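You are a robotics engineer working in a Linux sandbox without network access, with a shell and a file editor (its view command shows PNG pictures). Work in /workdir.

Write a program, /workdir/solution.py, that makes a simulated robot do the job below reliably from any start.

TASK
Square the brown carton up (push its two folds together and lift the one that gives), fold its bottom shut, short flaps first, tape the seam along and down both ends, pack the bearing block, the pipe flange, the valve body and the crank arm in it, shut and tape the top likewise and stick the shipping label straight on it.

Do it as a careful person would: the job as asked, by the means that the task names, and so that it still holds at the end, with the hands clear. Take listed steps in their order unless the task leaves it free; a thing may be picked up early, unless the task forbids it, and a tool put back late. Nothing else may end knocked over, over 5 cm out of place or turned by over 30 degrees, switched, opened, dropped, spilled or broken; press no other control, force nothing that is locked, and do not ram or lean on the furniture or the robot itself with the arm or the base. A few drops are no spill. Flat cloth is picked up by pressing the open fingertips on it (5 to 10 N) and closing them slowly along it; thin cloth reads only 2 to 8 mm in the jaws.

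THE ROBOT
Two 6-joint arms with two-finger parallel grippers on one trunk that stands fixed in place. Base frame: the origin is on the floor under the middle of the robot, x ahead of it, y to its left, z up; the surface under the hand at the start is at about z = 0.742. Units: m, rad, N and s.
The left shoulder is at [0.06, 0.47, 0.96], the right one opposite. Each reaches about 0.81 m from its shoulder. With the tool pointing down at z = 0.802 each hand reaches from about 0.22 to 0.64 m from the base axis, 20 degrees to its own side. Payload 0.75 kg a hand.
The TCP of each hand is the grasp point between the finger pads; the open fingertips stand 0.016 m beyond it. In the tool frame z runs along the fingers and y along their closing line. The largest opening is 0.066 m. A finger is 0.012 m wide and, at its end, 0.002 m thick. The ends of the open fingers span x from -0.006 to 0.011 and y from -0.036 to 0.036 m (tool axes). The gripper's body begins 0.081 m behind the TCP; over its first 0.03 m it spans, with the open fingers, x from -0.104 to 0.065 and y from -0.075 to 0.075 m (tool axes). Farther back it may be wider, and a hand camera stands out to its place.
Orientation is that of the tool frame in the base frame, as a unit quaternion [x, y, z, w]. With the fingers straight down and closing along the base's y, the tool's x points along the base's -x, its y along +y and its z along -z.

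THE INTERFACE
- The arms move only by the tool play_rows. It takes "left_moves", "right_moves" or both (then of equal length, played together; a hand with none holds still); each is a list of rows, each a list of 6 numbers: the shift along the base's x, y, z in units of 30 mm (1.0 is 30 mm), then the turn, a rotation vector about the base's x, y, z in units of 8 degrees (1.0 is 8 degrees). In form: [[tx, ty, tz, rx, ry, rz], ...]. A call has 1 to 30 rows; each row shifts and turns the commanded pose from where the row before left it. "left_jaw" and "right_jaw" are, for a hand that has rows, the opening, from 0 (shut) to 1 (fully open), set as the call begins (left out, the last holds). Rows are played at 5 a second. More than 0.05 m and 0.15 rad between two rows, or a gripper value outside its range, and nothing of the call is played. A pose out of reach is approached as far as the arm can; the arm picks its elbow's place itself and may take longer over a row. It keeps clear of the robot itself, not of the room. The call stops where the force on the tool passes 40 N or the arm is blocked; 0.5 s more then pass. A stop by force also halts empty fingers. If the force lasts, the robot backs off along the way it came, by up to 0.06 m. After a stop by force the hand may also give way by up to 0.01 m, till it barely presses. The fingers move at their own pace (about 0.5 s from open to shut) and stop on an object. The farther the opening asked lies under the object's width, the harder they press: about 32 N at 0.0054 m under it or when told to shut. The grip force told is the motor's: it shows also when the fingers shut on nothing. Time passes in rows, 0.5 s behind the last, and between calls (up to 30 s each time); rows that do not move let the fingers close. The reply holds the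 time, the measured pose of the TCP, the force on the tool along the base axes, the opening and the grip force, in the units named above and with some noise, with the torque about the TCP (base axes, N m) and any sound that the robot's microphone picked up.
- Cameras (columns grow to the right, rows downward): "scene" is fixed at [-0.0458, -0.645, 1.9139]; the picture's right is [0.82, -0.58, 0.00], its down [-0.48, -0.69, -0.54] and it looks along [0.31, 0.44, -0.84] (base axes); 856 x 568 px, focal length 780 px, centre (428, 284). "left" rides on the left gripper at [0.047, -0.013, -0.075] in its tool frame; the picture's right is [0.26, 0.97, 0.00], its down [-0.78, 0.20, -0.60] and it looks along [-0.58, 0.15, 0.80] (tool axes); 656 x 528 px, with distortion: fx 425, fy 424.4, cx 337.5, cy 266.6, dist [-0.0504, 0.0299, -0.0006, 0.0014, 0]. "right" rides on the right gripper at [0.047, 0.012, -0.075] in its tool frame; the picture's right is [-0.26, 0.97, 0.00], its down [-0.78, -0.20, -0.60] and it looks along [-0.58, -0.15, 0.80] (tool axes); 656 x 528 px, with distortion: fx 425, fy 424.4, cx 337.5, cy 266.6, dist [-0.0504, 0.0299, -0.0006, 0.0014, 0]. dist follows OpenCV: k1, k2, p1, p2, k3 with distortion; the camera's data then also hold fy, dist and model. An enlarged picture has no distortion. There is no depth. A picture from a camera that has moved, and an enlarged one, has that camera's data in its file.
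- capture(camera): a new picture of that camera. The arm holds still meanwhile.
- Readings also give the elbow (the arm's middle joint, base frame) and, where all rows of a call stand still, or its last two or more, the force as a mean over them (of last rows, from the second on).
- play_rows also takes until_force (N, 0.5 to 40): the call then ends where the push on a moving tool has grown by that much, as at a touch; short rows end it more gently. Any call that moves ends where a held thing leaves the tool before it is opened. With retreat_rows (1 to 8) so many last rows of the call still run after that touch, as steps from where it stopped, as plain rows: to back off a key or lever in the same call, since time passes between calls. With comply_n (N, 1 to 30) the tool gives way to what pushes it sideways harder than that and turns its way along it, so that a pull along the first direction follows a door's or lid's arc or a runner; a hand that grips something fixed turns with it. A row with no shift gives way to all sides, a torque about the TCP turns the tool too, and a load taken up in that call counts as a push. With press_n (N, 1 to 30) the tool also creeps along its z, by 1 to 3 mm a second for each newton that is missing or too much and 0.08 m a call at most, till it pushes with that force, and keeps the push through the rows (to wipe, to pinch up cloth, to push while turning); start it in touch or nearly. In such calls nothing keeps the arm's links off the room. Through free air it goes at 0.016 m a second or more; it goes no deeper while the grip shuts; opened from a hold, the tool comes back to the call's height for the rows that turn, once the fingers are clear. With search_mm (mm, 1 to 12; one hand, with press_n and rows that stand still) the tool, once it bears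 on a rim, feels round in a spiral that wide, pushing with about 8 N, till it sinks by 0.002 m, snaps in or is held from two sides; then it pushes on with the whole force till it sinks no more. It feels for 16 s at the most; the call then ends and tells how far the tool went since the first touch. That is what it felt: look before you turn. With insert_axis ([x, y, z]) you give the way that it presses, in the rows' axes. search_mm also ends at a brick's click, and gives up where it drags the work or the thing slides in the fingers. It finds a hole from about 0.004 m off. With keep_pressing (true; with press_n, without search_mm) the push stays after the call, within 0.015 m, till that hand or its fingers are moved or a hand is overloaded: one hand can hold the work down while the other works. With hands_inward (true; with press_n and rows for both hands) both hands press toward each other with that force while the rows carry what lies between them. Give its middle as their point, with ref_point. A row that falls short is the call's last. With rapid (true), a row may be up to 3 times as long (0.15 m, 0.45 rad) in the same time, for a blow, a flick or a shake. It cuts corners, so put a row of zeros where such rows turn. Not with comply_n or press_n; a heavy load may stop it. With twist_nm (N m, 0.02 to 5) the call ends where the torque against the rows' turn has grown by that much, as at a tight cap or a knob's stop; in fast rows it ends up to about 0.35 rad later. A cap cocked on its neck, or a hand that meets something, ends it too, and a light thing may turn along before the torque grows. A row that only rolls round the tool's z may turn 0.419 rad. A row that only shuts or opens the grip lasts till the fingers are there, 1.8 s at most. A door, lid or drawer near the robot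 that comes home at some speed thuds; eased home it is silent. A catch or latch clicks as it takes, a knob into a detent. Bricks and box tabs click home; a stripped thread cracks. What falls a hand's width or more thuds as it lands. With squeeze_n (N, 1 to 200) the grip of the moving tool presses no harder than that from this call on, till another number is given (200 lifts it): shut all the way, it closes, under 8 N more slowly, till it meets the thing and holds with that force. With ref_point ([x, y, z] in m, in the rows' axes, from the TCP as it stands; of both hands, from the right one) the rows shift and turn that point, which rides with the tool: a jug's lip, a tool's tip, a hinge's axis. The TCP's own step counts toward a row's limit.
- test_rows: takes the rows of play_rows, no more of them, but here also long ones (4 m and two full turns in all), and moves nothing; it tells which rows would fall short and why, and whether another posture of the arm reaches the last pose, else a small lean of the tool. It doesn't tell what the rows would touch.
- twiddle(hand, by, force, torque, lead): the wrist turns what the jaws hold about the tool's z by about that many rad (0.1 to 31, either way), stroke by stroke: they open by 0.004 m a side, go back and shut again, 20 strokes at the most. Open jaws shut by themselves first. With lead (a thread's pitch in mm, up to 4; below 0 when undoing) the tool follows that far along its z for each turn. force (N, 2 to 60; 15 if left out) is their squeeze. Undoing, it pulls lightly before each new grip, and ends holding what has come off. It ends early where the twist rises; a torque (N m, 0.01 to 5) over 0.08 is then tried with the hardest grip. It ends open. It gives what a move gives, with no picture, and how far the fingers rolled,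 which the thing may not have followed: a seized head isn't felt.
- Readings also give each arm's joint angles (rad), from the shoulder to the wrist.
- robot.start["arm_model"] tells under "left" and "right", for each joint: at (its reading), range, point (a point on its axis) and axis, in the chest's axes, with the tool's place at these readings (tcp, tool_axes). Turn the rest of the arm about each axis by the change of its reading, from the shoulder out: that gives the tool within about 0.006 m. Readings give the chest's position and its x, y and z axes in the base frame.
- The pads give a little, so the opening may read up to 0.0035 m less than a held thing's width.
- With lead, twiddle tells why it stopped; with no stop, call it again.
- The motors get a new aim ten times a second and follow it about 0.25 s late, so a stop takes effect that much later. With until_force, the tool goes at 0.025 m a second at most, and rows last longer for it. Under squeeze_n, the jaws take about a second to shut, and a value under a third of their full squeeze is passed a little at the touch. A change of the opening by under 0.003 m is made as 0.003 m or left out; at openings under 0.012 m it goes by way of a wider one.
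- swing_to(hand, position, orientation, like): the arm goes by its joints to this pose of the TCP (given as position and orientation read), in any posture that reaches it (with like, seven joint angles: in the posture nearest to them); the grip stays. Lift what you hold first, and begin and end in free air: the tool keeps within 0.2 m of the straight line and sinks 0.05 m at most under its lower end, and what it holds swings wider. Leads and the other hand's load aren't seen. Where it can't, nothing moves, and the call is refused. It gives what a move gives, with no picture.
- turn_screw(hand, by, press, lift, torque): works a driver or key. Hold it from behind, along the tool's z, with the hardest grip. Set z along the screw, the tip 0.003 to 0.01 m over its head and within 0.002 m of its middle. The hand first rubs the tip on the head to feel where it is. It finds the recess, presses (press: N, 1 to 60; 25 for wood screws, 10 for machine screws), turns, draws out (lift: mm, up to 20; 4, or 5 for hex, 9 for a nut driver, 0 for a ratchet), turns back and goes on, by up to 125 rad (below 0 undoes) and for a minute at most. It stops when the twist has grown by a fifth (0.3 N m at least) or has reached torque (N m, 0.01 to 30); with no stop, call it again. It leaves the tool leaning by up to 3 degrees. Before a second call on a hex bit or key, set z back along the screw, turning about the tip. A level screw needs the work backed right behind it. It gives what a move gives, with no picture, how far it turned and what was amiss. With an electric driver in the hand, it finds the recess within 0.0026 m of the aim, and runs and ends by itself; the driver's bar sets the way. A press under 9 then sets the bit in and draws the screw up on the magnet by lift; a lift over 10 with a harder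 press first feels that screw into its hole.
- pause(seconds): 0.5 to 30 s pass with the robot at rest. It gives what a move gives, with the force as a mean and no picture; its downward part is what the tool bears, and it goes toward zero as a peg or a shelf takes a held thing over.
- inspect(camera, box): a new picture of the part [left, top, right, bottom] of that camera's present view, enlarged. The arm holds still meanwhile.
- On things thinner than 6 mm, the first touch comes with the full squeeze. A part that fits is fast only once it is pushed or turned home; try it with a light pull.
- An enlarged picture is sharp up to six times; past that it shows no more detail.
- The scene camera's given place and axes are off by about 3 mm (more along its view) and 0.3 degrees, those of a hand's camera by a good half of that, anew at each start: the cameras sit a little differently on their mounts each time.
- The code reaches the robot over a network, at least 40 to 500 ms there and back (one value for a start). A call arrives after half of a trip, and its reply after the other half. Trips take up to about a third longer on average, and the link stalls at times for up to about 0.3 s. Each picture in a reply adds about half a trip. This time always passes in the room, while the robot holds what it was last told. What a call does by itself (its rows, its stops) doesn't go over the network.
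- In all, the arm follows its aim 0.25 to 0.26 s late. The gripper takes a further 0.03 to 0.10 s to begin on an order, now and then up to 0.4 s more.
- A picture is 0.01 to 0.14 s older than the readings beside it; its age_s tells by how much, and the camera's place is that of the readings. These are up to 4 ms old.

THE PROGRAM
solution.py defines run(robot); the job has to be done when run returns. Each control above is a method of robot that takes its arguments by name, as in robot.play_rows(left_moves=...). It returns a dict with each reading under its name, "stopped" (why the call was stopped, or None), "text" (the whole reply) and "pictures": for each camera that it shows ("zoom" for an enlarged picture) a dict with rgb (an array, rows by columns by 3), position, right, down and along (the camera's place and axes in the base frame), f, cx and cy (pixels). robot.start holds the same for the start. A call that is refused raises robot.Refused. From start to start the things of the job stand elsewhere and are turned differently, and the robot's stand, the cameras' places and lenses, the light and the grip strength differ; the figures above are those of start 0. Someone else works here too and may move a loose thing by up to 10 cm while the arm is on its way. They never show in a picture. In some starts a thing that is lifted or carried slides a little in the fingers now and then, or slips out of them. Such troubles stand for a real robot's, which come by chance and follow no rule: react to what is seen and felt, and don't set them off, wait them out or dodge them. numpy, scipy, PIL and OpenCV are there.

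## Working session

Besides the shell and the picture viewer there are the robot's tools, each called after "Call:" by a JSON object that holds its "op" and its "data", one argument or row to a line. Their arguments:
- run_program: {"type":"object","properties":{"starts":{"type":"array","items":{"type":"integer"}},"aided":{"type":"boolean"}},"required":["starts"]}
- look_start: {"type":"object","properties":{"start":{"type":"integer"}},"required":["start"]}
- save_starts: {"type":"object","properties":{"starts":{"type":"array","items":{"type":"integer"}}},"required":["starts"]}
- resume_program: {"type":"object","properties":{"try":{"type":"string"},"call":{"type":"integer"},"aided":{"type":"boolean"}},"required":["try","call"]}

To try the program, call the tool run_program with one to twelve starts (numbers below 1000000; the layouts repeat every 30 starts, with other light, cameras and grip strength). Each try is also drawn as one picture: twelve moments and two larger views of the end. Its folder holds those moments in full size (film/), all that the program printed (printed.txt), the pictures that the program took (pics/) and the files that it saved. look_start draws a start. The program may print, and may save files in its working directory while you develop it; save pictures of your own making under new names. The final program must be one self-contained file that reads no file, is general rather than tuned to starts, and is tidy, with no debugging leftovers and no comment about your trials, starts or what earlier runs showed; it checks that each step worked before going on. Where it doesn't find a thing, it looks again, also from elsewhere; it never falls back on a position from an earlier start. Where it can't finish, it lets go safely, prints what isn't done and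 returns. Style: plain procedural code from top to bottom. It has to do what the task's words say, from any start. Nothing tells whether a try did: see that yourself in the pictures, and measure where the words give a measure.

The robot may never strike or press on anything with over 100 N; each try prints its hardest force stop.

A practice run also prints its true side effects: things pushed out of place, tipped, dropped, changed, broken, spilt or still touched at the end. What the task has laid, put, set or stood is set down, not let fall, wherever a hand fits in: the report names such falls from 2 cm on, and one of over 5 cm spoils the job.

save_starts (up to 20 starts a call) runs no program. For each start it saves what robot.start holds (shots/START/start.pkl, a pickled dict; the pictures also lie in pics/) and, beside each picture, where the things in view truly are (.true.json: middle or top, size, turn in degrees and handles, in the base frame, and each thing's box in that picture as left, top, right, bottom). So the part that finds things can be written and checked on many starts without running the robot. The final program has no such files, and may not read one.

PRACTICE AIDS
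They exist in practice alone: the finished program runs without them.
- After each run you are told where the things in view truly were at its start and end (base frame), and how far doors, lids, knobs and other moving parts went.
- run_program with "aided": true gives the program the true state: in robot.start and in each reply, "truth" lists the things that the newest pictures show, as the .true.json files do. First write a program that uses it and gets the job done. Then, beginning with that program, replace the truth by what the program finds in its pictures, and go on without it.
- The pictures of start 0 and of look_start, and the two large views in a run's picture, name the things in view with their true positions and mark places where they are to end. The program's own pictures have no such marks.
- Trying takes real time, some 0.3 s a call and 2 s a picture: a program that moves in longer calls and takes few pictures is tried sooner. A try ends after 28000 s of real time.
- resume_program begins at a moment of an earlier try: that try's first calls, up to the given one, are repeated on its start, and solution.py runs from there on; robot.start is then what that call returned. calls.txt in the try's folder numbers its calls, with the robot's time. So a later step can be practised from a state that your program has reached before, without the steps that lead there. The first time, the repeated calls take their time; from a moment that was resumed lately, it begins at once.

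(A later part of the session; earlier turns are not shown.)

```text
truly, at the start (base frame, m): brown carton middle [0.405, 0.058, 0.744], turned -66.0 degrees; bearing block middle [0.249, 0.287, 0.754], turned -5.0 degrees; brown carton inside top [0.365, 0.04, 0.82], turned -66.0 degrees; pipe flange middle [0.269, -0.305, 0.756], turned -87.0 degrees; valve body middle [0.26, 0.481, 0.757], turned -19.0 degrees; crank arm middle [0.251, -0.424, 0.752], turned 101.0 degrees; shipping label middle [0.399, 0.354, 0.815], turned -61.0 degrees; brown carton back bottom flap middle [0.385, -0.115, 0.753], turned to 0.0 degrees (shut 90.0, open 0.0); brown carton back wall middle [0.467, -0.079, 0.753], turned to 178.0 degrees (shut 90.0, open 0.0); brown carton front bottom flap middle [0.324, 0.022, 0.744], turned to 0.0 degrees (shut 90.0, open 0.0); brown carton left bottom flap middle [0.314, 0.055, 0.75], turned to 0.0 degrees (shut 90.0, open 0.0); brown carton left wall middle [0.391, 0.09, 0.75], turned to 2.0 degrees (shut 90.0, open 0.0); brown carton back top flap middle [0.548, -0.043, 0.753], turned to 0.0 degrees (shut 90.0, open 0.0); brown carton front top flap middle [0.487, 0.094, 0.744], turned to 0.0 degrees (shut 90.0, open 0.0); brown carton left top flap middle [0.469, 0.124, 0.75], turned to 0.0 degrees (shut 90.0, open 0.0); red tape gun middle [0.474, -0.334, 0.769], turned 6.0 degrees
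truly, at the end (base frame, m): brown carton middle [0.373, 0.035, 0.794], turned -25.0 degrees; shipping label middle [0.357, -0.001, 0.847], turned -114.0 degrees; label feeder middle [0.422, 0.367, 0.777], turned -61.0 degrees; red tape gun middle [0.481, -0.341, 0.769], turned -3.0 degrees; brown carton back wall middle [0.312, -0.107, 0.794], turned to 91.7 degrees (shut 90.0, open 0.0); brown carton back top flap middle [0.328, -0.072, 0.845], turned to 89.8 degrees (shut 90.0, open 0.0); brown carton right top flap middle [0.409, -0.068, 0.839], turned to 93.6 degrees (shut 90.0, open 0.0); brown carton right wall middle [0.444, -0.083, 0.794], turned to 88.3 degrees (shut 90.0, open 0.0); brown carton left top flap middle [0.276, -0.004, 0.841], turned to 90.0 degrees (shut 90.0, open 0.0); brown carton front top flap middle [0.357, 0.0, 0.845], turned to 90.3 degrees (shut 90.0, open 0.0); brown carton left wall middle [0.241, 0.011, 0.794], turned to 88.3 degrees (shut 90.0, open 0.0)
truly, parts that move: brown carton back bottom flap turns from 90 (shut) to 0 (open) degrees: 0 at the start, 0 to 90.3 on the way, 90 at the end; brown carton back wall turns from 90 (shut) to 0 (open) degrees: 178 at the start, 45 to 178 on the way, 91.7 at the end; brown carton front bottom flap turns from 90 (shut) to 0 (open) degrees: 0 at the start, 0 to 90.3 on the way, 90 at the end; brown carton left bottom flap turns from 90 (shut) to 0 (open) degrees: 0 at the start, 0 to 149.1 on the way, 89.7 at the end; brown carton left wall turns from 90 (shut) to 0 (open) degrees: 2 at the start, 2 to 135 on the way, 88.3 at the end; brown carton back top flap turns from 90 (shut) to 0 (open) degrees: 0 at the start, -81.7 to 90.5 on the way, 89.8 at the end; brown carton front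 top flap turns from 90 (shut) to 0 (open) degrees: 0 at the start, -83.1 to 90.4 on the way, 90.3 at the end; brown carton left top flap turns from 90 (shut) to 0 (open) degrees: 0 at the start, 0 to 138.7 on the way, 90 at the end
The carton is packed, taped and labelled.

start 5021: the program ran to its end; ended at 1413 s after 837 calls; force stops 0; side effects: none; picture: runs/125_start5021/film.png
truly, at the start (base frame, m): brown carton middle [0.452, 0.031, 0.744], turned -83.0 degrees; bearing block middle [0.321, 0.299, 0.754], turned -111.0 degrees; brown carton inside top [0.408, 0.025, 0.82], turned -83.0 degrees; pipe flange middle [0.295, -0.279, 0.756], turned 125.0 degrees; valve body middle [0.31, 0.403, 0.757], turned -81.0 degrees; crank arm middle [0.292, -0.432, 0.752], turned 30.0 degrees; shipping label middle [0.475, 0.347, 0.815], turned -100.0 degrees; label feeder middle [0.501, 0.343, 0.777], turned -100.0 degrees; brown carton left wall middle [0.448, 0.065, 0.75], turned to 2.0 degrees (shut 90.0, open 0.0); brown carton left bottom flap middle [0.364, 0.055, 0.75], turned to 0.0 degrees (shut 90.0, open 0.0); brown carton left top flap middle [0.532, 0.076, 0.75], turned to 0.0 degrees (shut 90.0, open 0.0); brown carton front bottom flap middle [0.364, 0.02, 0.744], turned to 0.0 degrees (shut 90.0, open 0.0); brown carton back bottom flap middle [0.383, -0.129, 0.753], turned to 0.0 degrees (shut 90.0, open 0.0); brown carton front top flap middle [0.54, 0.042, 0.744], turned to 0.0 degrees (shut 90.0, open 0.0); brown carton back wall middle [0.471, -0.118, 0.753], turned to 178.0 degrees (shut 90.0, open 0.0); brown carton right wall middle [0.475, -0.153, 0.746], turned to 2.0 degrees (shut 90.0, open 0.0)
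truly, at the end (base frame, m): brown carton middle [0.374, 0.023, 0.794], turned -23.0 degrees; shipping label middle [0.362, -0.014, 0.847], turned -113.0 degrees; label feeder middle [0.501, 0.343, 0.777], turned -100.0 degrees; brown carton back wall middle [0.319, -0.12, 0.794], turned to 92.2 degrees (shut 90.0, open 0.0); red tape gun middle [0.521, -0.377, 0.769], turned -6.0 degrees; brown carton back top flap middle [0.334, -0.085, 0.845], turned to 89.6 degrees (shut 90.0, open 0.0); brown carton right top flap middle [0.414, -0.079, 0.841], turned to 90.7 degrees (shut 90.0, open 0.0); brown carton right wall middle [0.449, -0.093, 0.794], turned to 87.8 degrees (shut 90.0, open 0.0); brown carton left top flap middle [0.279, -0.018, 0.841], turned to 90.0 degrees (shut 90.0, open 0.0); brown carton front top flap middle [0.359, -0.012, 0.845], turned to 90.3 degrees (shut 90.0, open 0.0); brown carton left wall middle [0.244, -0.005, 0.794], turned to 87.8 degrees (shut 90.0, open 0.0)
truly, parts that move: brown carton left wall turns from 90 (shut) to 0 (open) degrees: 2 at the start, 2 to 135 on the way, 87.8 at the end; brown carton left bottom flap turns from 90 (shut) to 0 (open) degrees: 0 at the start, 0 to 145.3 on the way, 89.7 at the end; brown carton left top flap turns from 90 (shut) to 0 (open) degrees: 0 at the start, 0 to 138.7 on the way, 90 at the end; brown carton front bottom flap turns from 90 (shut) to 0 (open) degrees: 0 at the start, 0 to 90.3 on the way, 90 at the end; brown carton back bottom flap turns from 90 (shut) to 0 (open) degrees: 0 at the start, 0 to 90.4 on the way, 90 at the end; brown carton front top flap turns from 90 (shut) to 0 (open) degrees: 0 at the start, -82.6 to 90.3 on the way, 90.3 at the end; brown carton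 back wall turns from 90 (shut) to 0 (open) degrees: 178 at the start, 45 to 178 on the way, 92.2 at the end; brown carton right wall turns from 90 (shut) to 0 (open) degrees: 2 at the start, 2 to 135 on the way, 87.8 at the end
The carton is packed, taped and labelled.

start 5028: the program ran to its end; ended at 1320 s after 839 calls; force stops 0; side effects: none; picture: runs/125_start5028/film.png
truly, at the start (base frame, m): brown carton middle [0.404, 0.036, 0.744], turned -79.0 degrees; bearing block middle [0.285, 0.407, 0.754], turned -33.0 degrees; brown carton inside top [0.36, 0.027, 0.82], turned -79.0 degrees; pipe flange middle [0.232, -0.272, 0.756], turned 68.0 degrees; valve body middle [0.253, 0.305, 0.757], turned -106.0 degrees; shipping label middle [0.432, 0.325, 0.815], turned -109.0 degrees; brown carton back bottom flap middle [0.346, -0.129, 0.753], turned to 0.0 degrees (shut 90.0, open 0.0); brown carton back wall middle [0.433, -0.111, 0.753], turned to 178.0 degrees (shut 90.0, open 0.0); brown carton front bottom flap middle [0.316, 0.018, 0.744], turned to 0.0 degrees (shut 90.0, open 0.0); brown carton left bottom flap middle [0.313, 0.053, 0.75], turned to 0.0 degrees (shut 90.0, open 0.0); brown carton back top flap middle [0.52, -0.094, 0.753], turned to 0.0 degrees (shut 90.0, open 0.0); brown carton left wall middle [0.397, 0.07, 0.75], turned to 2.0 degrees (shut 90.0, open 0.0); brown carton front top flap middle [0.491, 0.053, 0.744], turned to 0.0 degrees (shut 90.0, open 0.0); brown carton left top flap middle [0.48, 0.087, 0.75], turned to 0.0 degrees (shut 90.0, open 0.0); red tape gun middle [0.466, -0.354, 0.769], turned 8.0 degrees; label feeder middle [0.456, 0.316, 0.777], turned -109.0 degrees
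truly, at the end (base frame, m): brown carton middle [0.376, 0.04, 0.794], turned -25.0 degrees; shipping label middle [0.36, 0.005, 0.847], turned -115.0 degrees; label feeder middle [0.456, 0.316, 0.777], turned -109.0 degrees; red tape gun middle [0.472, -0.365, 0.769], turned -5.0 degrees; brown carton back wall middle [0.313, -0.1, 0.794], turned to 91.1 degrees (shut 90.0, open 0.0); brown carton back top flap middle [0.329, -0.065, 0.845], turned to 89.7 degrees (shut 90.0, open 0.0); brown carton right top flap middle [0.41, -0.062, 0.841], turned to 90.0 degrees (shut 90.0, open 0.0); brown carton right wall middle [0.445, -0.078, 0.794], turned to 88.9 degrees (shut 90.0, open 0.0); brown carton left top flap middle [0.278, 0.002, 0.841], turned to 90.0 degrees (shut 90.0, open 0.0); brown carton front top flap middle [0.359, 0.006, 0.845], turned to 90.3 degrees (shut 90.0, open 0.0); brown carton left wall middle [0.243, 0.018, 0.794], turned to 88.9 degrees (shut 90.0, open 0.0)
truly, parts that move: brown carton back bottom flap turns from 90 (shut) to 0 (open) degrees: 0 at the start, 0 to 90.3 on the way, 90 at the end; brown carton back wall turns from 90 (shut) to 0 (open) degrees: 178 at the start, 45 to 178 on the way, 91.1 at the end; brown carton front bottom flap turns from 90 (shut) to 0 (open) degrees: 0 at the start, 0 to 90.3 on the way, 90 at the end; brown carton left bottom flap turns from 90 (shut) to 0 (open) degrees: 0 at the start, 0 to 143 on the way, 89.7 at the end; brown carton back top flap turns from 90 (shut) to 0 (open) degrees: 0 at the start, -80.4 to 90.3 on the way, 89.7 at the end; brown carton left wall turns from 90 (shut) to 0 (open) degrees: 2 at the start, 2 to 135 on the way, 88.9 at the end; brown carton front top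 flap turns from 90 (shut) to 0 (open) degrees: 0 at the start, -83.6 to 90.3 on the way, 90.3 at the end; brown carton left top flap turns from 90 (shut) to 0 (open) degrees: 0 at the start, 0 to 138.7 on the way, 90 at the end
The carton is packed, taped and labelled.

start 5030: the program ran to its end; ended at 1335 s after 817 calls; force stops 0; side effects: none; picture: runs/125_start5030/film.png
truly, at the start (base frame, m): brown carton middle [0.418, -0.029, 0.744], turned -77.0 degrees; bearing block middle [0.353, 0.447, 0.754], turned -34.0 degrees; brown carton inside top [0.374, -0.039, 0.82], turned -77.0 degrees; pipe flange middle [0.312, -0.287, 0.756], turned -103.0 degrees; valve body middle [0.343, 0.334, 0.757], turned -145.0 degrees; crank arm middle [0.416, -0.499, 0.752], turned 175.0 degrees; shipping label middle [0.538, 0.314, 0.815], turned -102.0 degrees; brown carton back bottom flap middle [0.365, -0.195, 0.753], turned to 0.0 degrees (shut 90.0, open 0.0); brown carton back wall middle [0.452, -0.175, 0.753], turned to 178.0 degrees (shut 90.0, open 0.0); brown carton right bottom flap middle [0.377, -0.228, 0.746], turned to -0.0 degrees (shut 90.0, open 0.0); brown carton right wall middle [0.46, -0.209, 0.746], turned to 2.0 degrees (shut 90.0, open 0.0); brown carton front bottom flap middle [0.331, -0.049, 0.744], turned to 0.0 degrees (shut 90.0, open 0.0); brown carton back top flap middle [0.538, -0.154, 0.753], turned to 0.0 degrees (shut 90.0, open 0.0); brown carton left bottom flap middle [0.327, -0.014, 0.75], turned to 0.0 degrees (shut 90.0, open 0.0); brown carton right top flap middle [0.543, -0.189, 0.746], turned to -0.0 degrees (shut 90.0, open 0.0); brown carton left wall middle [0.41, 0.006, 0.75],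 turned to 2.0 degrees (shut 90.0, open 0.0)
truly, at the end (base frame, m): brown carton middle [0.378, 0.02, 0.794], turned -26.0 degrees; shipping label middle [0.363, -0.02, 0.847], turned -116.0 degrees; brown carton back wall middle [0.316, -0.121, 0.794], turned to 92.3 degrees (shut 90.0, open 0.0); brown carton back top flap middle [0.333, -0.086, 0.845], turned to 90.0 degrees (shut 90.0, open 0.0); label feeder middle [0.564, 0.309, 0.777], turned -102.0 degrees; brown carton right top flap middle [0.412, -0.084, 0.841], turned to 90.0 degrees (shut 90.0, open 0.0); red tape gun middle [0.559, -0.361, 0.769], turned -6.0 degrees; brown carton right wall middle [0.447, -0.099, 0.794], turned to 87.7 degrees (shut 90.0, open 0.0); brown carton left top flap middle [0.281, -0.017, 0.841], turned to 90.0 degrees (shut 90.0, open 0.0); brown carton front top flap middle [0.361, -0.014, 0.845], turned to 90.3 degrees (shut 90.0, open 0.0); brown carton left wall middle [0.246, -0.002, 0.794], turned to 87.7 degrees (shut 90.0, open 0.0)
truly, parts that move: brown carton back bottom flap turns from 90 (shut) to 0 (open) degrees: 0 at the start, -1.5 to 90.3 on the way, 90 at the end; brown carton back wall turns from 90 (shut) to 0 (open) degrees: 178 at the start, 45 to 178 on the way, 92.3 at the end; brown carton right bottom flap turns from 90 (shut) to 0 (open) degrees: -0 at the start, -0 to 147.7 on the way, 89.7 at the end; brown carton right wall turns from 90 (shut) to 0 (open) degrees: 2 at the start, 2 to 135 on the way, 87.7 at the end; brown carton front bottom flap turns from 90 (shut) to 0 (open) degrees: 0 at the start, -4.3 to 90.3 on the way, 90 at the end; brown carton back top flap turns from 90 (shut) to 0 (open) degrees: 0 at the start, -82.2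 to 90.3 on the way, 90 at the end; brown carton left bottom flap turns from 90 (shut) to 0 (open) degrees: 0 at the start, 0 to 143.2 on the way, 89.7 at the end; brown carton right top flap turns from 90 (shut) to 0 (open) degrees: -0 at the start, -0 to 145.1 on the way, 90 at the end
The carton is packed, taped and labelled.

start 5031: the program ran to its end; ended at 1431 s after 908 calls; force stops 0; side effects: none; picture: runs/125_start5031/film.png
truly, at the start (base frame, m): brown carton middle [0.503, 0.02, 0.744], turned -105.0 degrees; bearing block middle [0.384, 0.289, 0.754], turned -172.0 degrees; brown carton inside top [0.46, 0.032, 0.82], turned -105.0 degrees; pipe flange middle [0.362, -0.301, 0.756], turned -126.0 degrees; valve body middle [0.484, 0.417, 0.757], turned 72.0 degrees; crank arm middle [0.373, -0.415, 0.752], turned -101.0 degrees; shipping label middle [0.496, 0.261, 0.815], turned -78.0 degrees; label feeder middle [0.522, 0.267, 0.777], turned -78.0 degrees; brown carton back bottom flap middle [0.378, -0.102, 0.753], turned to 0.0 degrees (shut 90.0, open 0.0); brown carton left bottom flap middle [0.43, 0.076, 0.75], turned to 0.0 degrees (shut 90.0, open 0.0); brown carton back wall middle [0.464, -0.124, 0.753], turned to 178.0 degrees (shut 90.0, open 0.0); brown carton left wall middle [0.512, 0.054, 0.75], turned to 2.0 degrees (shut 90.0, open 0.0); brown carton front bottom flap middle [0.417, 0.043, 0.744], turned to 0.0 degrees (shut 90.0, open 0.0); brown carton back top flap middle [0.55, -0.147, 0.753], turned to 0.0 degrees (shut 90.0, open 0.0); brown carton left top flap middle [0.594, 0.032, 0.75], turned to 0.0 degrees (shut 90.0, open 0.0); brown carton front top flap middle [0.588, -0.003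, 0.744], turned to 0.0 degrees (shut 90.0, open 0.0)
truly, at the end (base frame, m): brown carton middle [0.465, 0.058, 0.794], turned -24.0 degrees; shipping label middle [0.45, 0.019, 0.847], turned -114.0 degrees; label feeder middle [0.522, 0.267, 0.777], turned -78.0 degrees; brown carton back wall middle [0.406, -0.084, 0.794], turned to 91.1 degrees (shut 90.0, open 0.0); brown carton back top flap middle [0.421, -0.049, 0.845], turned to 89.9 degrees (shut 90.0, open 0.0); red tape gun middle [0.599, -0.427, 0.769], turned -15.0 degrees; brown carton left top flap middle [0.368, 0.018, 0.841], turned to 90.0 degrees (shut 90.0, open 0.0); brown carton left wall middle [0.333, 0.032, 0.794], turned to 88.9 degrees (shut 90.0, open 0.0); brown carton front top flap middle [0.45, 0.023, 0.845], turned to 90.3 degrees (shut 90.0, open 0.0)
truly, parts that move: brown carton back bottom flap turns from 90 (shut) to 0 (open) degrees: 0 at the start, -1.5 to 90.3 on the way, 90 at the end; brown carton left bottom flap turns from 90 (shut) to 0 (open) degrees: 0 at the start, 0 to 148.9 on the way, 89.7 at the end; brown carton back wall turns from 90 (shut) to 0 (open) degrees: 178 at the start, 45 to 178 on the way, 91.1 at the end; brown carton left wall turns from 90 (shut) to 0 (open) degrees: 2 at the start, 2 to 135 on the way, 88.9 at the end; brown carton front bottom flap turns from 90 (shut) to 0 (open) degrees: 0 at the start, -1.5 to 90.3 on the way, 90 at the end; brown carton back top flap turns from 90 (shut) to 0 (open) degrees: 0 at the start, -80.6 to 90.3 on the way, 89.9 at the end; brown carton left top flap turns from 90 (shut) to 0 (open) degrees: 0 at the start, 0 to 146.3 on the way, 90 at the end; brown carton front top flap turns from 90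 (shut) to 0 (open) degrees: 0 at the start, -83.8 to 90.3 on the way, 90.3 at the end
The carton is packed, taped and labelled.

start 5039: the program ran to its end; ended at 1302 s after 837 calls; force stops 0; side effects: none; picture: runs/125_start5039/film.png
truly, at the start (base frame, m): brown carton middle [0.415, 0.073, 0.744], turned -104.0 degrees; bearing block middle [0.35, 0.312, 0.754], turned 95.0 degrees; brown carton inside top [0.371, 0.084, 0.82], turned -104.0 degrees; pipe flange middle [0.313, -0.284, 0.756], turned 83.0 degrees; valve body middle [0.368, 0.42, 0.757], turned -100.0 degrees; crank arm middle [0.31, -0.409, 0.752], turned -141.0 degrees; shipping label middle [0.452, 0.304, 0.815], turned -94.0 degrees; brown carton back wall middle [0.377, -0.072, 0.753], turned to 178.0 degrees (shut 90.0, open 0.0); brown carton back bottom flap middle [0.291, -0.05, 0.753], turned to 0.0 degrees (shut 90.0, open 0.0); brown carton right bottom flap middle [0.286, -0.085, 0.746], turned to -0.0 degrees (shut 90.0, open 0.0); label feeder middle [0.478, 0.302, 0.777], turned -94.0 degrees; brown carton left bottom flap middle [0.341, 0.128, 0.75], turned to 0.0 degrees (shut 90.0, open 0.0); brown carton back top flap middle [0.463, -0.094, 0.753], turned to 0.0 degrees (shut 90.0, open 0.0); brown carton left wall middle [0.423, 0.107, 0.75], turned to 2.0 degrees (shut 90.0, open 0.0); brown carton front bottom flap middle [0.328, 0.095, 0.744], turned to 0.0 degrees (shut 90.0, open 0.0); brown carton left top flap middle [0.506, 0.086, 0.75], turned to 0.0 degrees (shut 90.0, open 0.0)
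truly, at the end (base frame, m): brown carton middle [0.402, 0.064, 0.794], turned -24.0 degrees; shipping label middle [0.389, 0.025, 0.847], turned -114.0 degrees; label feeder middle [0.478, 0.302, 0.777], turned -94.0 degrees; red tape gun middle [0.531, -0.35, 0.769], turned 30.0 degrees; brown carton back wall middle [0.341, -0.077, 0.794], turned to 90.9 degrees (shut 90.0, open 0.0); brown carton left top flap middle [0.304, 0.024, 0.841], turned to 90.0 degrees (shut 90.0, open 0.0); brown carton back top flap middle [0.356, -0.043, 0.845], turned to 89.9 degrees (shut 90.0, open 0.0); brown carton left wall middle [0.269, 0.039, 0.794], turned to 89.1 degrees (shut 90.0, open 0.0); brown carton front top flap middle [0.386, 0.029, 0.845], turned to 90.3 degrees (shut 90.0, open 0.0); brown carton right top flap middle [0.438, -0.037, 0.841], turned to 90.0 degrees (shut 90.0, open 0.0); brown carton left bottom flap middle [0.304, 0.024, 0.747], turned to 89.7 degrees (shut 90.0, open 0.0)
truly, parts that move: brown carton back wall turns from 90 (shut) to 0 (open) degrees: 178 at the start, 45 to 178 on the way, 90.9 at the end; brown carton back bottom flap turns from 90 (shut) to 0 (open) degrees: 0 at the start, -2.7 to 90.3 on the way, 90 at the end; brown carton right bottom flap turns from 90 (shut) to 0 (open) degrees: -0 at the start, -0 to 147.5 on the way, 89.7 at the end; brown carton left bottom flap turns from 90 (shut) to 0 (open) degrees: 0 at the start, 0 to 136.6 on the way, 89.7 at the end; brown carton back top flap turns from 90 (shut) to 0 (open) degrees: 0 at the start, -80.1 to 90.3 on the way, 89.9 at the end; brown carton left wall turns from 90 (shut) to 0 (open) degrees: 2 at the start, 2 to 135 on the way, 89.1 at the end; brown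 carton front bottom flap turns from 90 (shut) to 0 (open) degrees: 0 at the start, -3.3 to 90.3 on the way, 90 at the end; brown carton left top flap turns from 90 (shut) to 0 (open) degrees: 0 at the start, 0 to 143.9 on the way, 90 at the end
The carton is packed, taped and labelled.
```

```bash
cd /workdir && md5sum solution.py tools/built_125.py && ls runs/125_start5016 && ls runs/125_start5016/film | head -20 && grep -n "left the tool" -r runs/125_start5016/*.txt | head && cat tools/mont.py
```

```text
5acfb45326ba7df2e0b78ca2b715afd2  solution.py
5acfb45326ba7df2e0b78ca2b715afd2  tools/built_125.py
calls.txt
film
film.png
pics
printed.txt
solution.py
00_0s.png
01_32s.png
02_76s.png
03_117s.png
04_172s.png
05_282s.png
06_448s.png
07_620s.png
08_812s.png
09_957s.png
10_1125s.png
11_1301s.png
runs/125_start5016/printed.txt:1:the arms were stopped in row 3 (right hand): the held thing left the tool; the commanded pose is now the measured one
import sys, numpy as np
from PIL import Image, ImageDraw
def mont(files,out,cols,scale=1.0,crop=None,labels=None):
    ims=[]
    for i,f in enumerate(files):
        im=Image.open(f).convert('RGB') if isinstance(f,str) else Image.fromarray(f)
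        if crop: im=im.crop(crop)
        im=im.resize((int(im.width*scale),int(im.height*scale)),Image.LANCZOS)
        ImageDraw.Draw(im).text((3,3),(labels[i] if labels else (f[-28:] if isinstance(f,str) else str(i))),fill=(255,255,0))
        ims.append(im)
    w=max(i.width for i in ims);h=max(i.height for i in ims)
    rows=(len(ims)+cols-1)//cols
    M=Image.new('RGB',(w*cols,h*rows))
    for i,im in enumerate(ims): M.paste(im,((i%cols)*w,(i//cols)*h))
    M.save(out)
if __name__=='__main__':
    mont(sys.argv[4:],sys.argv[1],int(sys.argv[2]),float(sys.argv[3]))
```

```bash
cd /workdir && head -5 runs/125_start5016/calls.txt | cut -c1-300; grep -n -i "stop\|left the\|held" runs/125_start5016/calls.txt | cut -c1-300 | head; wc -l runs/125_start*/calls.txt; ls runs/125_start5016/pics | wc -l; ls runs/125_start5016/pics | head -200 | tr '\n' ' '
```

```text
1 2.6 s play_rows
2 6.2 s play_rows
3 7.3 s pause
4 7.4 s capture
5 7.6 s capture
   810 runs/125_start5010/calls.txt
   856 runs/125_start5011/calls.txt
   839 runs/125_start5013/calls.txt
   832 runs/125_start5015/calls.txt
   848 runs/125_start5016/calls.txt
   876 runs/125_start5018/calls.txt
   950 runs/125_start5019/calls.txt
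   837 runs/125_start5021/calls.txt
   839 runs/125_start5028/calls.txt
   817 runs/125_start5030/calls.txt
   908 runs/125_start5031/calls.txt
   837 runs/125_start5039/calls.txt
 10249 total
234
000_left.json 000_left.png 000_right.json 000_right.png 000_scene.json 000_scene.png 005_scene.json 005_scene.png 006_left.json 006_left.png 007_right.json 007_right.png 011_zoom.json 011_zoom.png 014_left.json 014_left.png 018_left.json 018_left.png 022_left.json 022_left.png 026_left.json 026_left.png 030_left.json 030_left.png 033_left.json 033_left.png 038_right.json 038_right.png 042_right.json 042_right.png 046_right.json 046_right.png 050_right.json 050_right.png 054_right.json 054_right.png 057_right.json 057_right.png 065_left.json 065_left.png 066_right.json 066_right.png 070_right.json 070_right.png 074_left.json 074_left.png 075_right.json 075_right.png 076_zoom.json 076_zoom.png 093_left.json 093_left.png 094_right.json 094_right.png 095_zoom.json 095_zoom.png 140_left.json 140_left.png 141_right.json 141_right.png 142_zoom.json 142_zoom.png 163_left.json 163_left.png 164_right.json 164_right.png 165_zoom.json 165_zoom.png 231_left.json 231_left.png 232_right.json 232_right.png 233_zoom.json 233_zoom.png 264_right.json 264_right.png 265_zoom.json 265_zoom.png 268_right.json 268_right.png 274_right.json 274_right.png 283_right.json 283_right.png 287_right.json 287_right.png 301_right.json 301_right.png 340_right.json 340_right.png 355_right.json 355_right.png 364_right.json 364_right.png 377_right.json 377_right.png 387_right.json 387_right.png 391_left.json 391_left.png 392_right.json 392_right.png 393_zoom.json 393_zoom.png 396_right.json 396_right.png 399_left.json 399_left.png 428_left.json 428_left.png 429_right.json 429_right.png 430_zoom.json 430_zoom.png 447_left.json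 447_left.png 448_right.json 448_right.png 449_zoom.json 449_zoom.png 464_left.json 464_left.png 465_right.json 465_right.png 466_zoom.json 466_zoom.png 470_left.json 470_left.png 474_left.json 474_left.png 495_left.json 495_left.png 496_right.json 496_right.png 497_zoom.json 497_zoom.png 500_left.json 500_left.png 504_right.json 504_right.png 509_right.json 509_right.png 536_left.json 536_left.png 537_right.json 537_right.png 538_zoom.json 538_zoom.png 541_right.json 541_right.png 545_left.json 545_left.png 549_left.json 549_left.png 570_left.json 570_left.png 571_right.json 571_right.png 572_zoom.json 572_zoom.png 575_left.json 575_left.png 579_right.json 579_right.png 583_right.json 583_right.png 609_left.json 609_left.png 610_right.json 610_right.png 611_zoom.json 611_zoom.png 614_right.json 614_right.png 643_left.json 643_left.png 644_right.json 644_right.png 645_zoom.json 645_zoom.png 659_left.json 659_left.png 660_right.json 660_right.png 661_zoom.json 661_zoom.png 687_right.json 687_right.png 688_zoom.json 688_zoom.png 691_right.json 691_right.png 695_right.json 695_right.png 705_right.json 705_right.png 708_right.json 708_right.png 718_right.json 718_right.png 
```

View /workdir/runs/125_start5016/film.png

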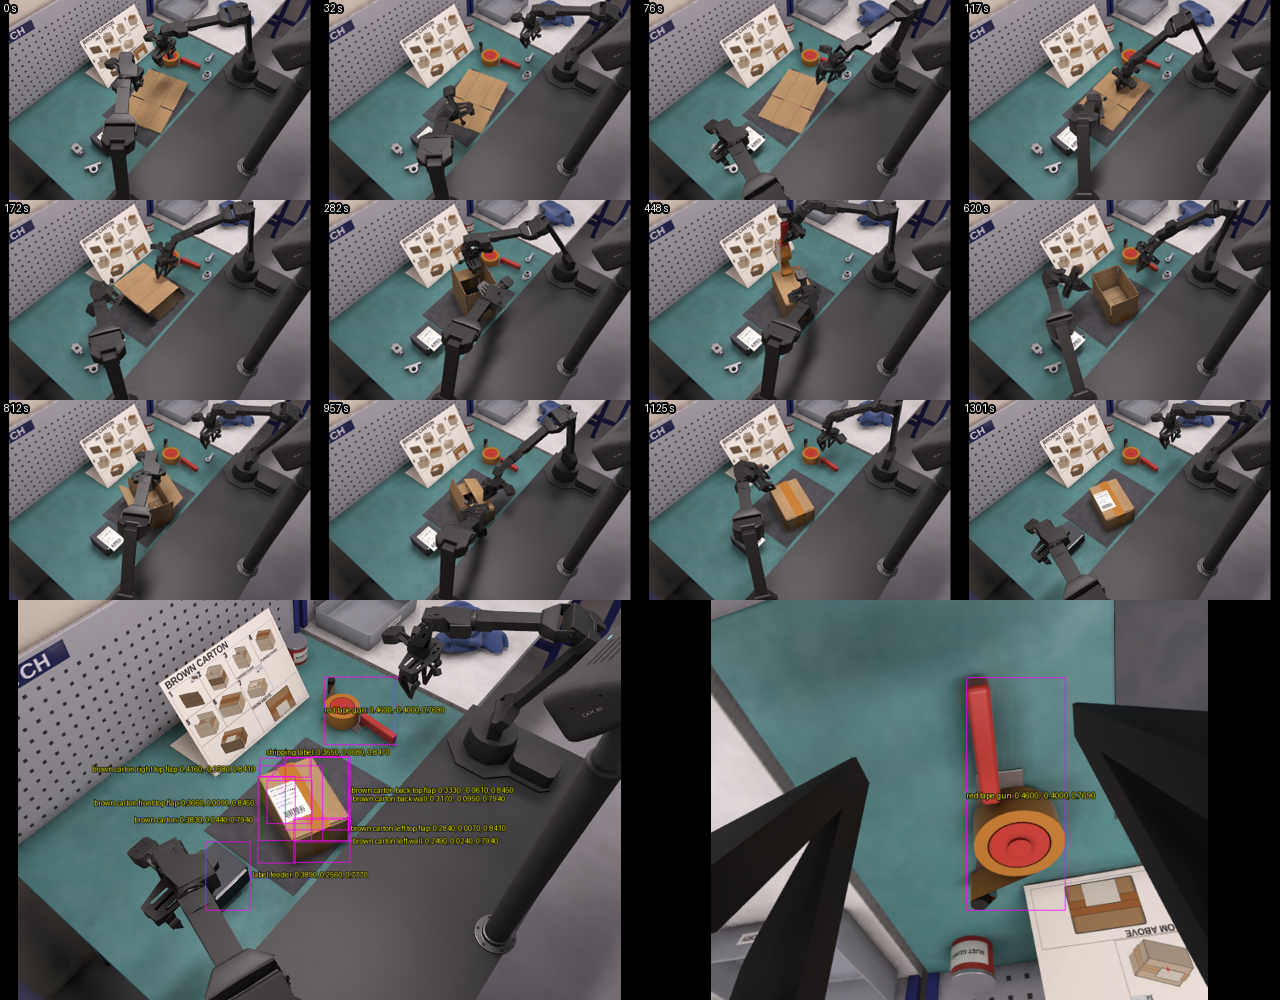

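```bash
cd /workdir && for s in 5010 5011 5013 5015 5016 5018 5019 5021 5028 5030 5031 5039; do echo -n "$s: "; ls runs/125_start$s/pics/*.png | sed 's/.*\///; s/.png//; s/_left/L/; s/_right/R/; s/_zoom/Z/; s/_scene/S/' | awk '{printf "%s ", $1}' | cut -c 180-; echo; done | head -40; cat runs/125_start5016/printed.txt
```

```text
5010:  255R 259R 269R 272R 285R 320R 328R 341R 350R 354L 355R 356Z 359R 362L 392L 393R 394Z 410L 411R 413Z 427L 428R 429Z 434L 439L 461L 462R 463Z 466L 470R 476R 498L 499R 500Z 503R 507L 513L 531L 532R 533Z 536L 541R 545R 564L 565R 566Z 570R 601L 602R 603Z 617L 618R 619Z 645R 646Z 649R 654R 664R 667R 679R 720R 728R 741R 751R 754L 755R 756Z 759R 762L 765L 777R 778Z 783R 861L 862R 863Z 866R 

5011:  263R 264Z 267R 272R 281R 285R 296R 334R 346R 360R 373R 382R 386L 387R 388Z 391R 394L 422L 423R 424Z 442L 443R 444Z 460L 461R 462Z 466L 471L 493L 494R 495Z 498L 503R 507R 528L 529R 530Z 534R 538L 542L 564L 565R 566Z 569L 573R 578R 602L 603R 604Z 607R 637L 638R 639Z 654L 655R 656Z 682R 683Z 686R 691R 700R 703R 716R 754R 765R 774R 787R 797R 800L 801R 802Z 807R 810L 813L 824R 825Z 830R 904L 905R 906Z 909R 

5013:  264R 265Z 268R 273R 284R 287R 299R 337R 346R 359R 369R 372L 374R 375Z 378R 381L 410L 411R 412Z 428L 429R 430Z 446L 447R 448Z 452L 456L 474L 475R 476Z 479L 484R 489R 510L 511R 512Z 515R 519L 525L 546L 547R 548Z 551L 555R 559R 583L 584R 585Z 588R 620L 621R 622Z 640L 641R 642Z 669R 670Z 673R 678R 689R 692R 703R 713R 750R 757R 769R 779R 782L 783R 784Z 788R 791L 794L 805R 806Z 813R 891L 892R 893Z 896R 

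5015:  267R 268Z 272R 277R 288R 291R 303R 343R 352R 364R 374R 378L 379R 380Z 383R 386L 413L 414R 415Z 431L 432R 433Z 448L 449R 450Z 454L 459L 483L 484R 485Z 488L 493R 497R 521L 522R 523Z 526R 530L 535L 556L 557R 558Z 561L 565R 569R 593L 594R 595Z 598R 627L 628R 629Z 644L 645R 646Z 673R 674Z 677R 681R 690R 693R 706R 746R 753R 765R 774R 778L 779R 780Z 784R 787L 790L 800R 801Z 805R 881L 882R 883Z 886R 

5016:  233Z 264R 265Z 268R 274R 283R 287R 301R 340R 355R 364R 377R 387R 391L 392R 393Z 396R 399L 428L 429R 430Z 447L 448R 449Z 464L 465R 466Z 470L 474L 495L 496R 497Z 500L 504R 509R 536L 537R 538Z 541R 545L 549L 570L 571R 572Z 575L 579R 583R 609L 610R 611Z 614R 643L 644R 645Z 659L 660R 661Z 687R 688Z 691R 695R 705R 708R 718R 757R 768R 780R 790R 793L 794R 795Z 798R 801L 804L 814R 815Z 820R 894L 895R 896Z 899R 

5018:  257Z 260R 265R 276R 279R 294R 332R 347R 360R 373R 384R 387L 388R 389Z 392R 396L 425L 426R 427Z 443L 444R 445Z 461L 462R 463Z 467L 472L 495L 496R 497Z 500L 504R 509R 532L 533R 534Z 537R 542L 547L 566L 567R 568Z 572L 576R 581R 607L 608R 609Z 612R 641L 642R 643Z 658L 659R 660Z 689R 690Z 693R 699R 709R 712R 724R 764R 776R 787R 799R 809R 820R 823L 824R 825Z 828R 831L 834L 845R 846Z 852R 925L 926R 927Z 930R 

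5019: 4R 165Z 232L 233R 234Z 281L 282R 283Z 332L 333R 334Z 364R 365Z 368R 374R 384R 387R 398R 436R 449R 461R 474R 483R 487L 488R 489Z 492R 495L 523L 524R 525Z 542L 543R 544Z 560L 561R 562Z 566L 572L 592L 593R 594Z 597L 602R 606R 631L 632R 633Z 636R 640L 645L 667L 668R 669Z 673L 677R 681R 704L 705R 707Z 710R 739L 740R 741Z 759L 760R 761Z 788R 789Z 792R 797R 806R 809R 821R 860R 868R 881R 890R 893L 894R 895Z 898R 901L 904L 918R 919Z 924R 998L 999R 

5021:  257R 268R 271R 284R 321R 329R 341R 351R 354L 355R 356Z 359R 362L 391L 392R 393Z 409L 410R 411Z 428L 429R 430Z 435L 440L 463L 464R 465Z 468L 472R 476R 496L 497R 498Z 501R 505L 510L 533L 534R 535Z 539L 543R 547R 569L 570R 571Z 574R 604L 605R 606Z 622L 623R 624Z 654R 655Z 658R 663R 674R 677R 689R 726R 738R 754R 766R 776R 780L 781R 782Z 785R 788L 791L 802R 803Z 808R 887L 888R 889Z 892R 

5028:  234R 235Z 264R 265Z 268R 274R 285R 288R 300R 336R 345R 358R 369R 372L 373R 374Z 378R 381L 411L 412R 413Z 430L 431R 432Z 449L 450R 451Z 455L 459L 482L 483R 484Z 487L 491R 496R 515L 516R 517Z 520R 525L 530L 549L 550R 551Z 555L 559R 564R 588L 589R 590Z 593R 625L 626R 627Z 642L 643R 644Z 672R 673Z 676R 681R 691R 694R 706R 744R 753R 766R 775R 778L 779R 780Z 784R 787L 790L 804R 805Z 809R 887L 888R 889Z 892R 

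5030:  257R 269R 272R 285R 323R 333R 346R 356R 359L 360R 361Z 364R 368L 395L 396R 397Z 414L 415R 416Z 432L 433R 434Z 438L 442L 466L 467R 468Z 471L 475R 481R 504L 505R 506Z 509R 513L 517L 537L 538R 539Z 542L 546R 550R 577L 578R 579Z 582R 612L 613R 614Z 630L 631R 632Z 660R 661Z 664R 668R 677R 680R 693R 730R 738R 750R 759R 763L 764R 765Z 768R 771L 774L 787R 788Z 792R 866L 867R 868Z 871R 

5031:  202L 203R 204Z 272L 273R 274Z 305R 306Z 309R 314R 324R 327R 340R 358R 395R 403R 416R 427R 430L 431R 432Z 435R 438L 468L 469R 470Z 486L 487R 488Z 506L 507R 508Z 512L 517L 540L 541R 542Z 545L 550R 554R 574L 575R 576Z 580R 584L 589L 612L 613R 614Z 617L 621R 627R 653L 654R 655Z 658R 689L 690R 691Z 707L 708R 709Z 740R 741Z 744R 749R 759R 762R 775R 815R 823R 835R 846R 849L 850R 851Z 854R 857L 860L 871R 872Z 878R 957L 958R 959Z 962R 

5039:  265R 266Z 270R 275R 286R 289R 302R 341R 350R 363R 374R 377L 378R 379Z 382R 385L 414L 415R 416Z 431L 432R 433Z 448L 449R 450Z 454L 459L 480L 481R 482Z 486L 490R 494R 514L 515R 516Z 519R 523L 528L 548L 549R 550Z 553L 557R 561R 585L 586R 587Z 590R 621L 622R 623Z 639L 640R 641Z 670R 671Z 674R 679R 690R 693R 705R 743R 752R 764R 774R 778L 779R 780Z 783R 786L 789L 802R 803Z 809R 884L 885R 886Z 889R 

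the arms were stopped in row 3 (right hand): the held thing left the tool; the commanded pose is now the measured one
The carton is packed, taped and labelled.
```

```bash
cd /workdir && grep -n "left the tool\|stopped" solution.py | head -40
```

```text
626:        if S["reply"]["stopped"]:
629:            raise Trouble("the arms were " + S["reply"]["stopped"])
2154:    """Roll the tape on over a face, or on from where it stopped.
```

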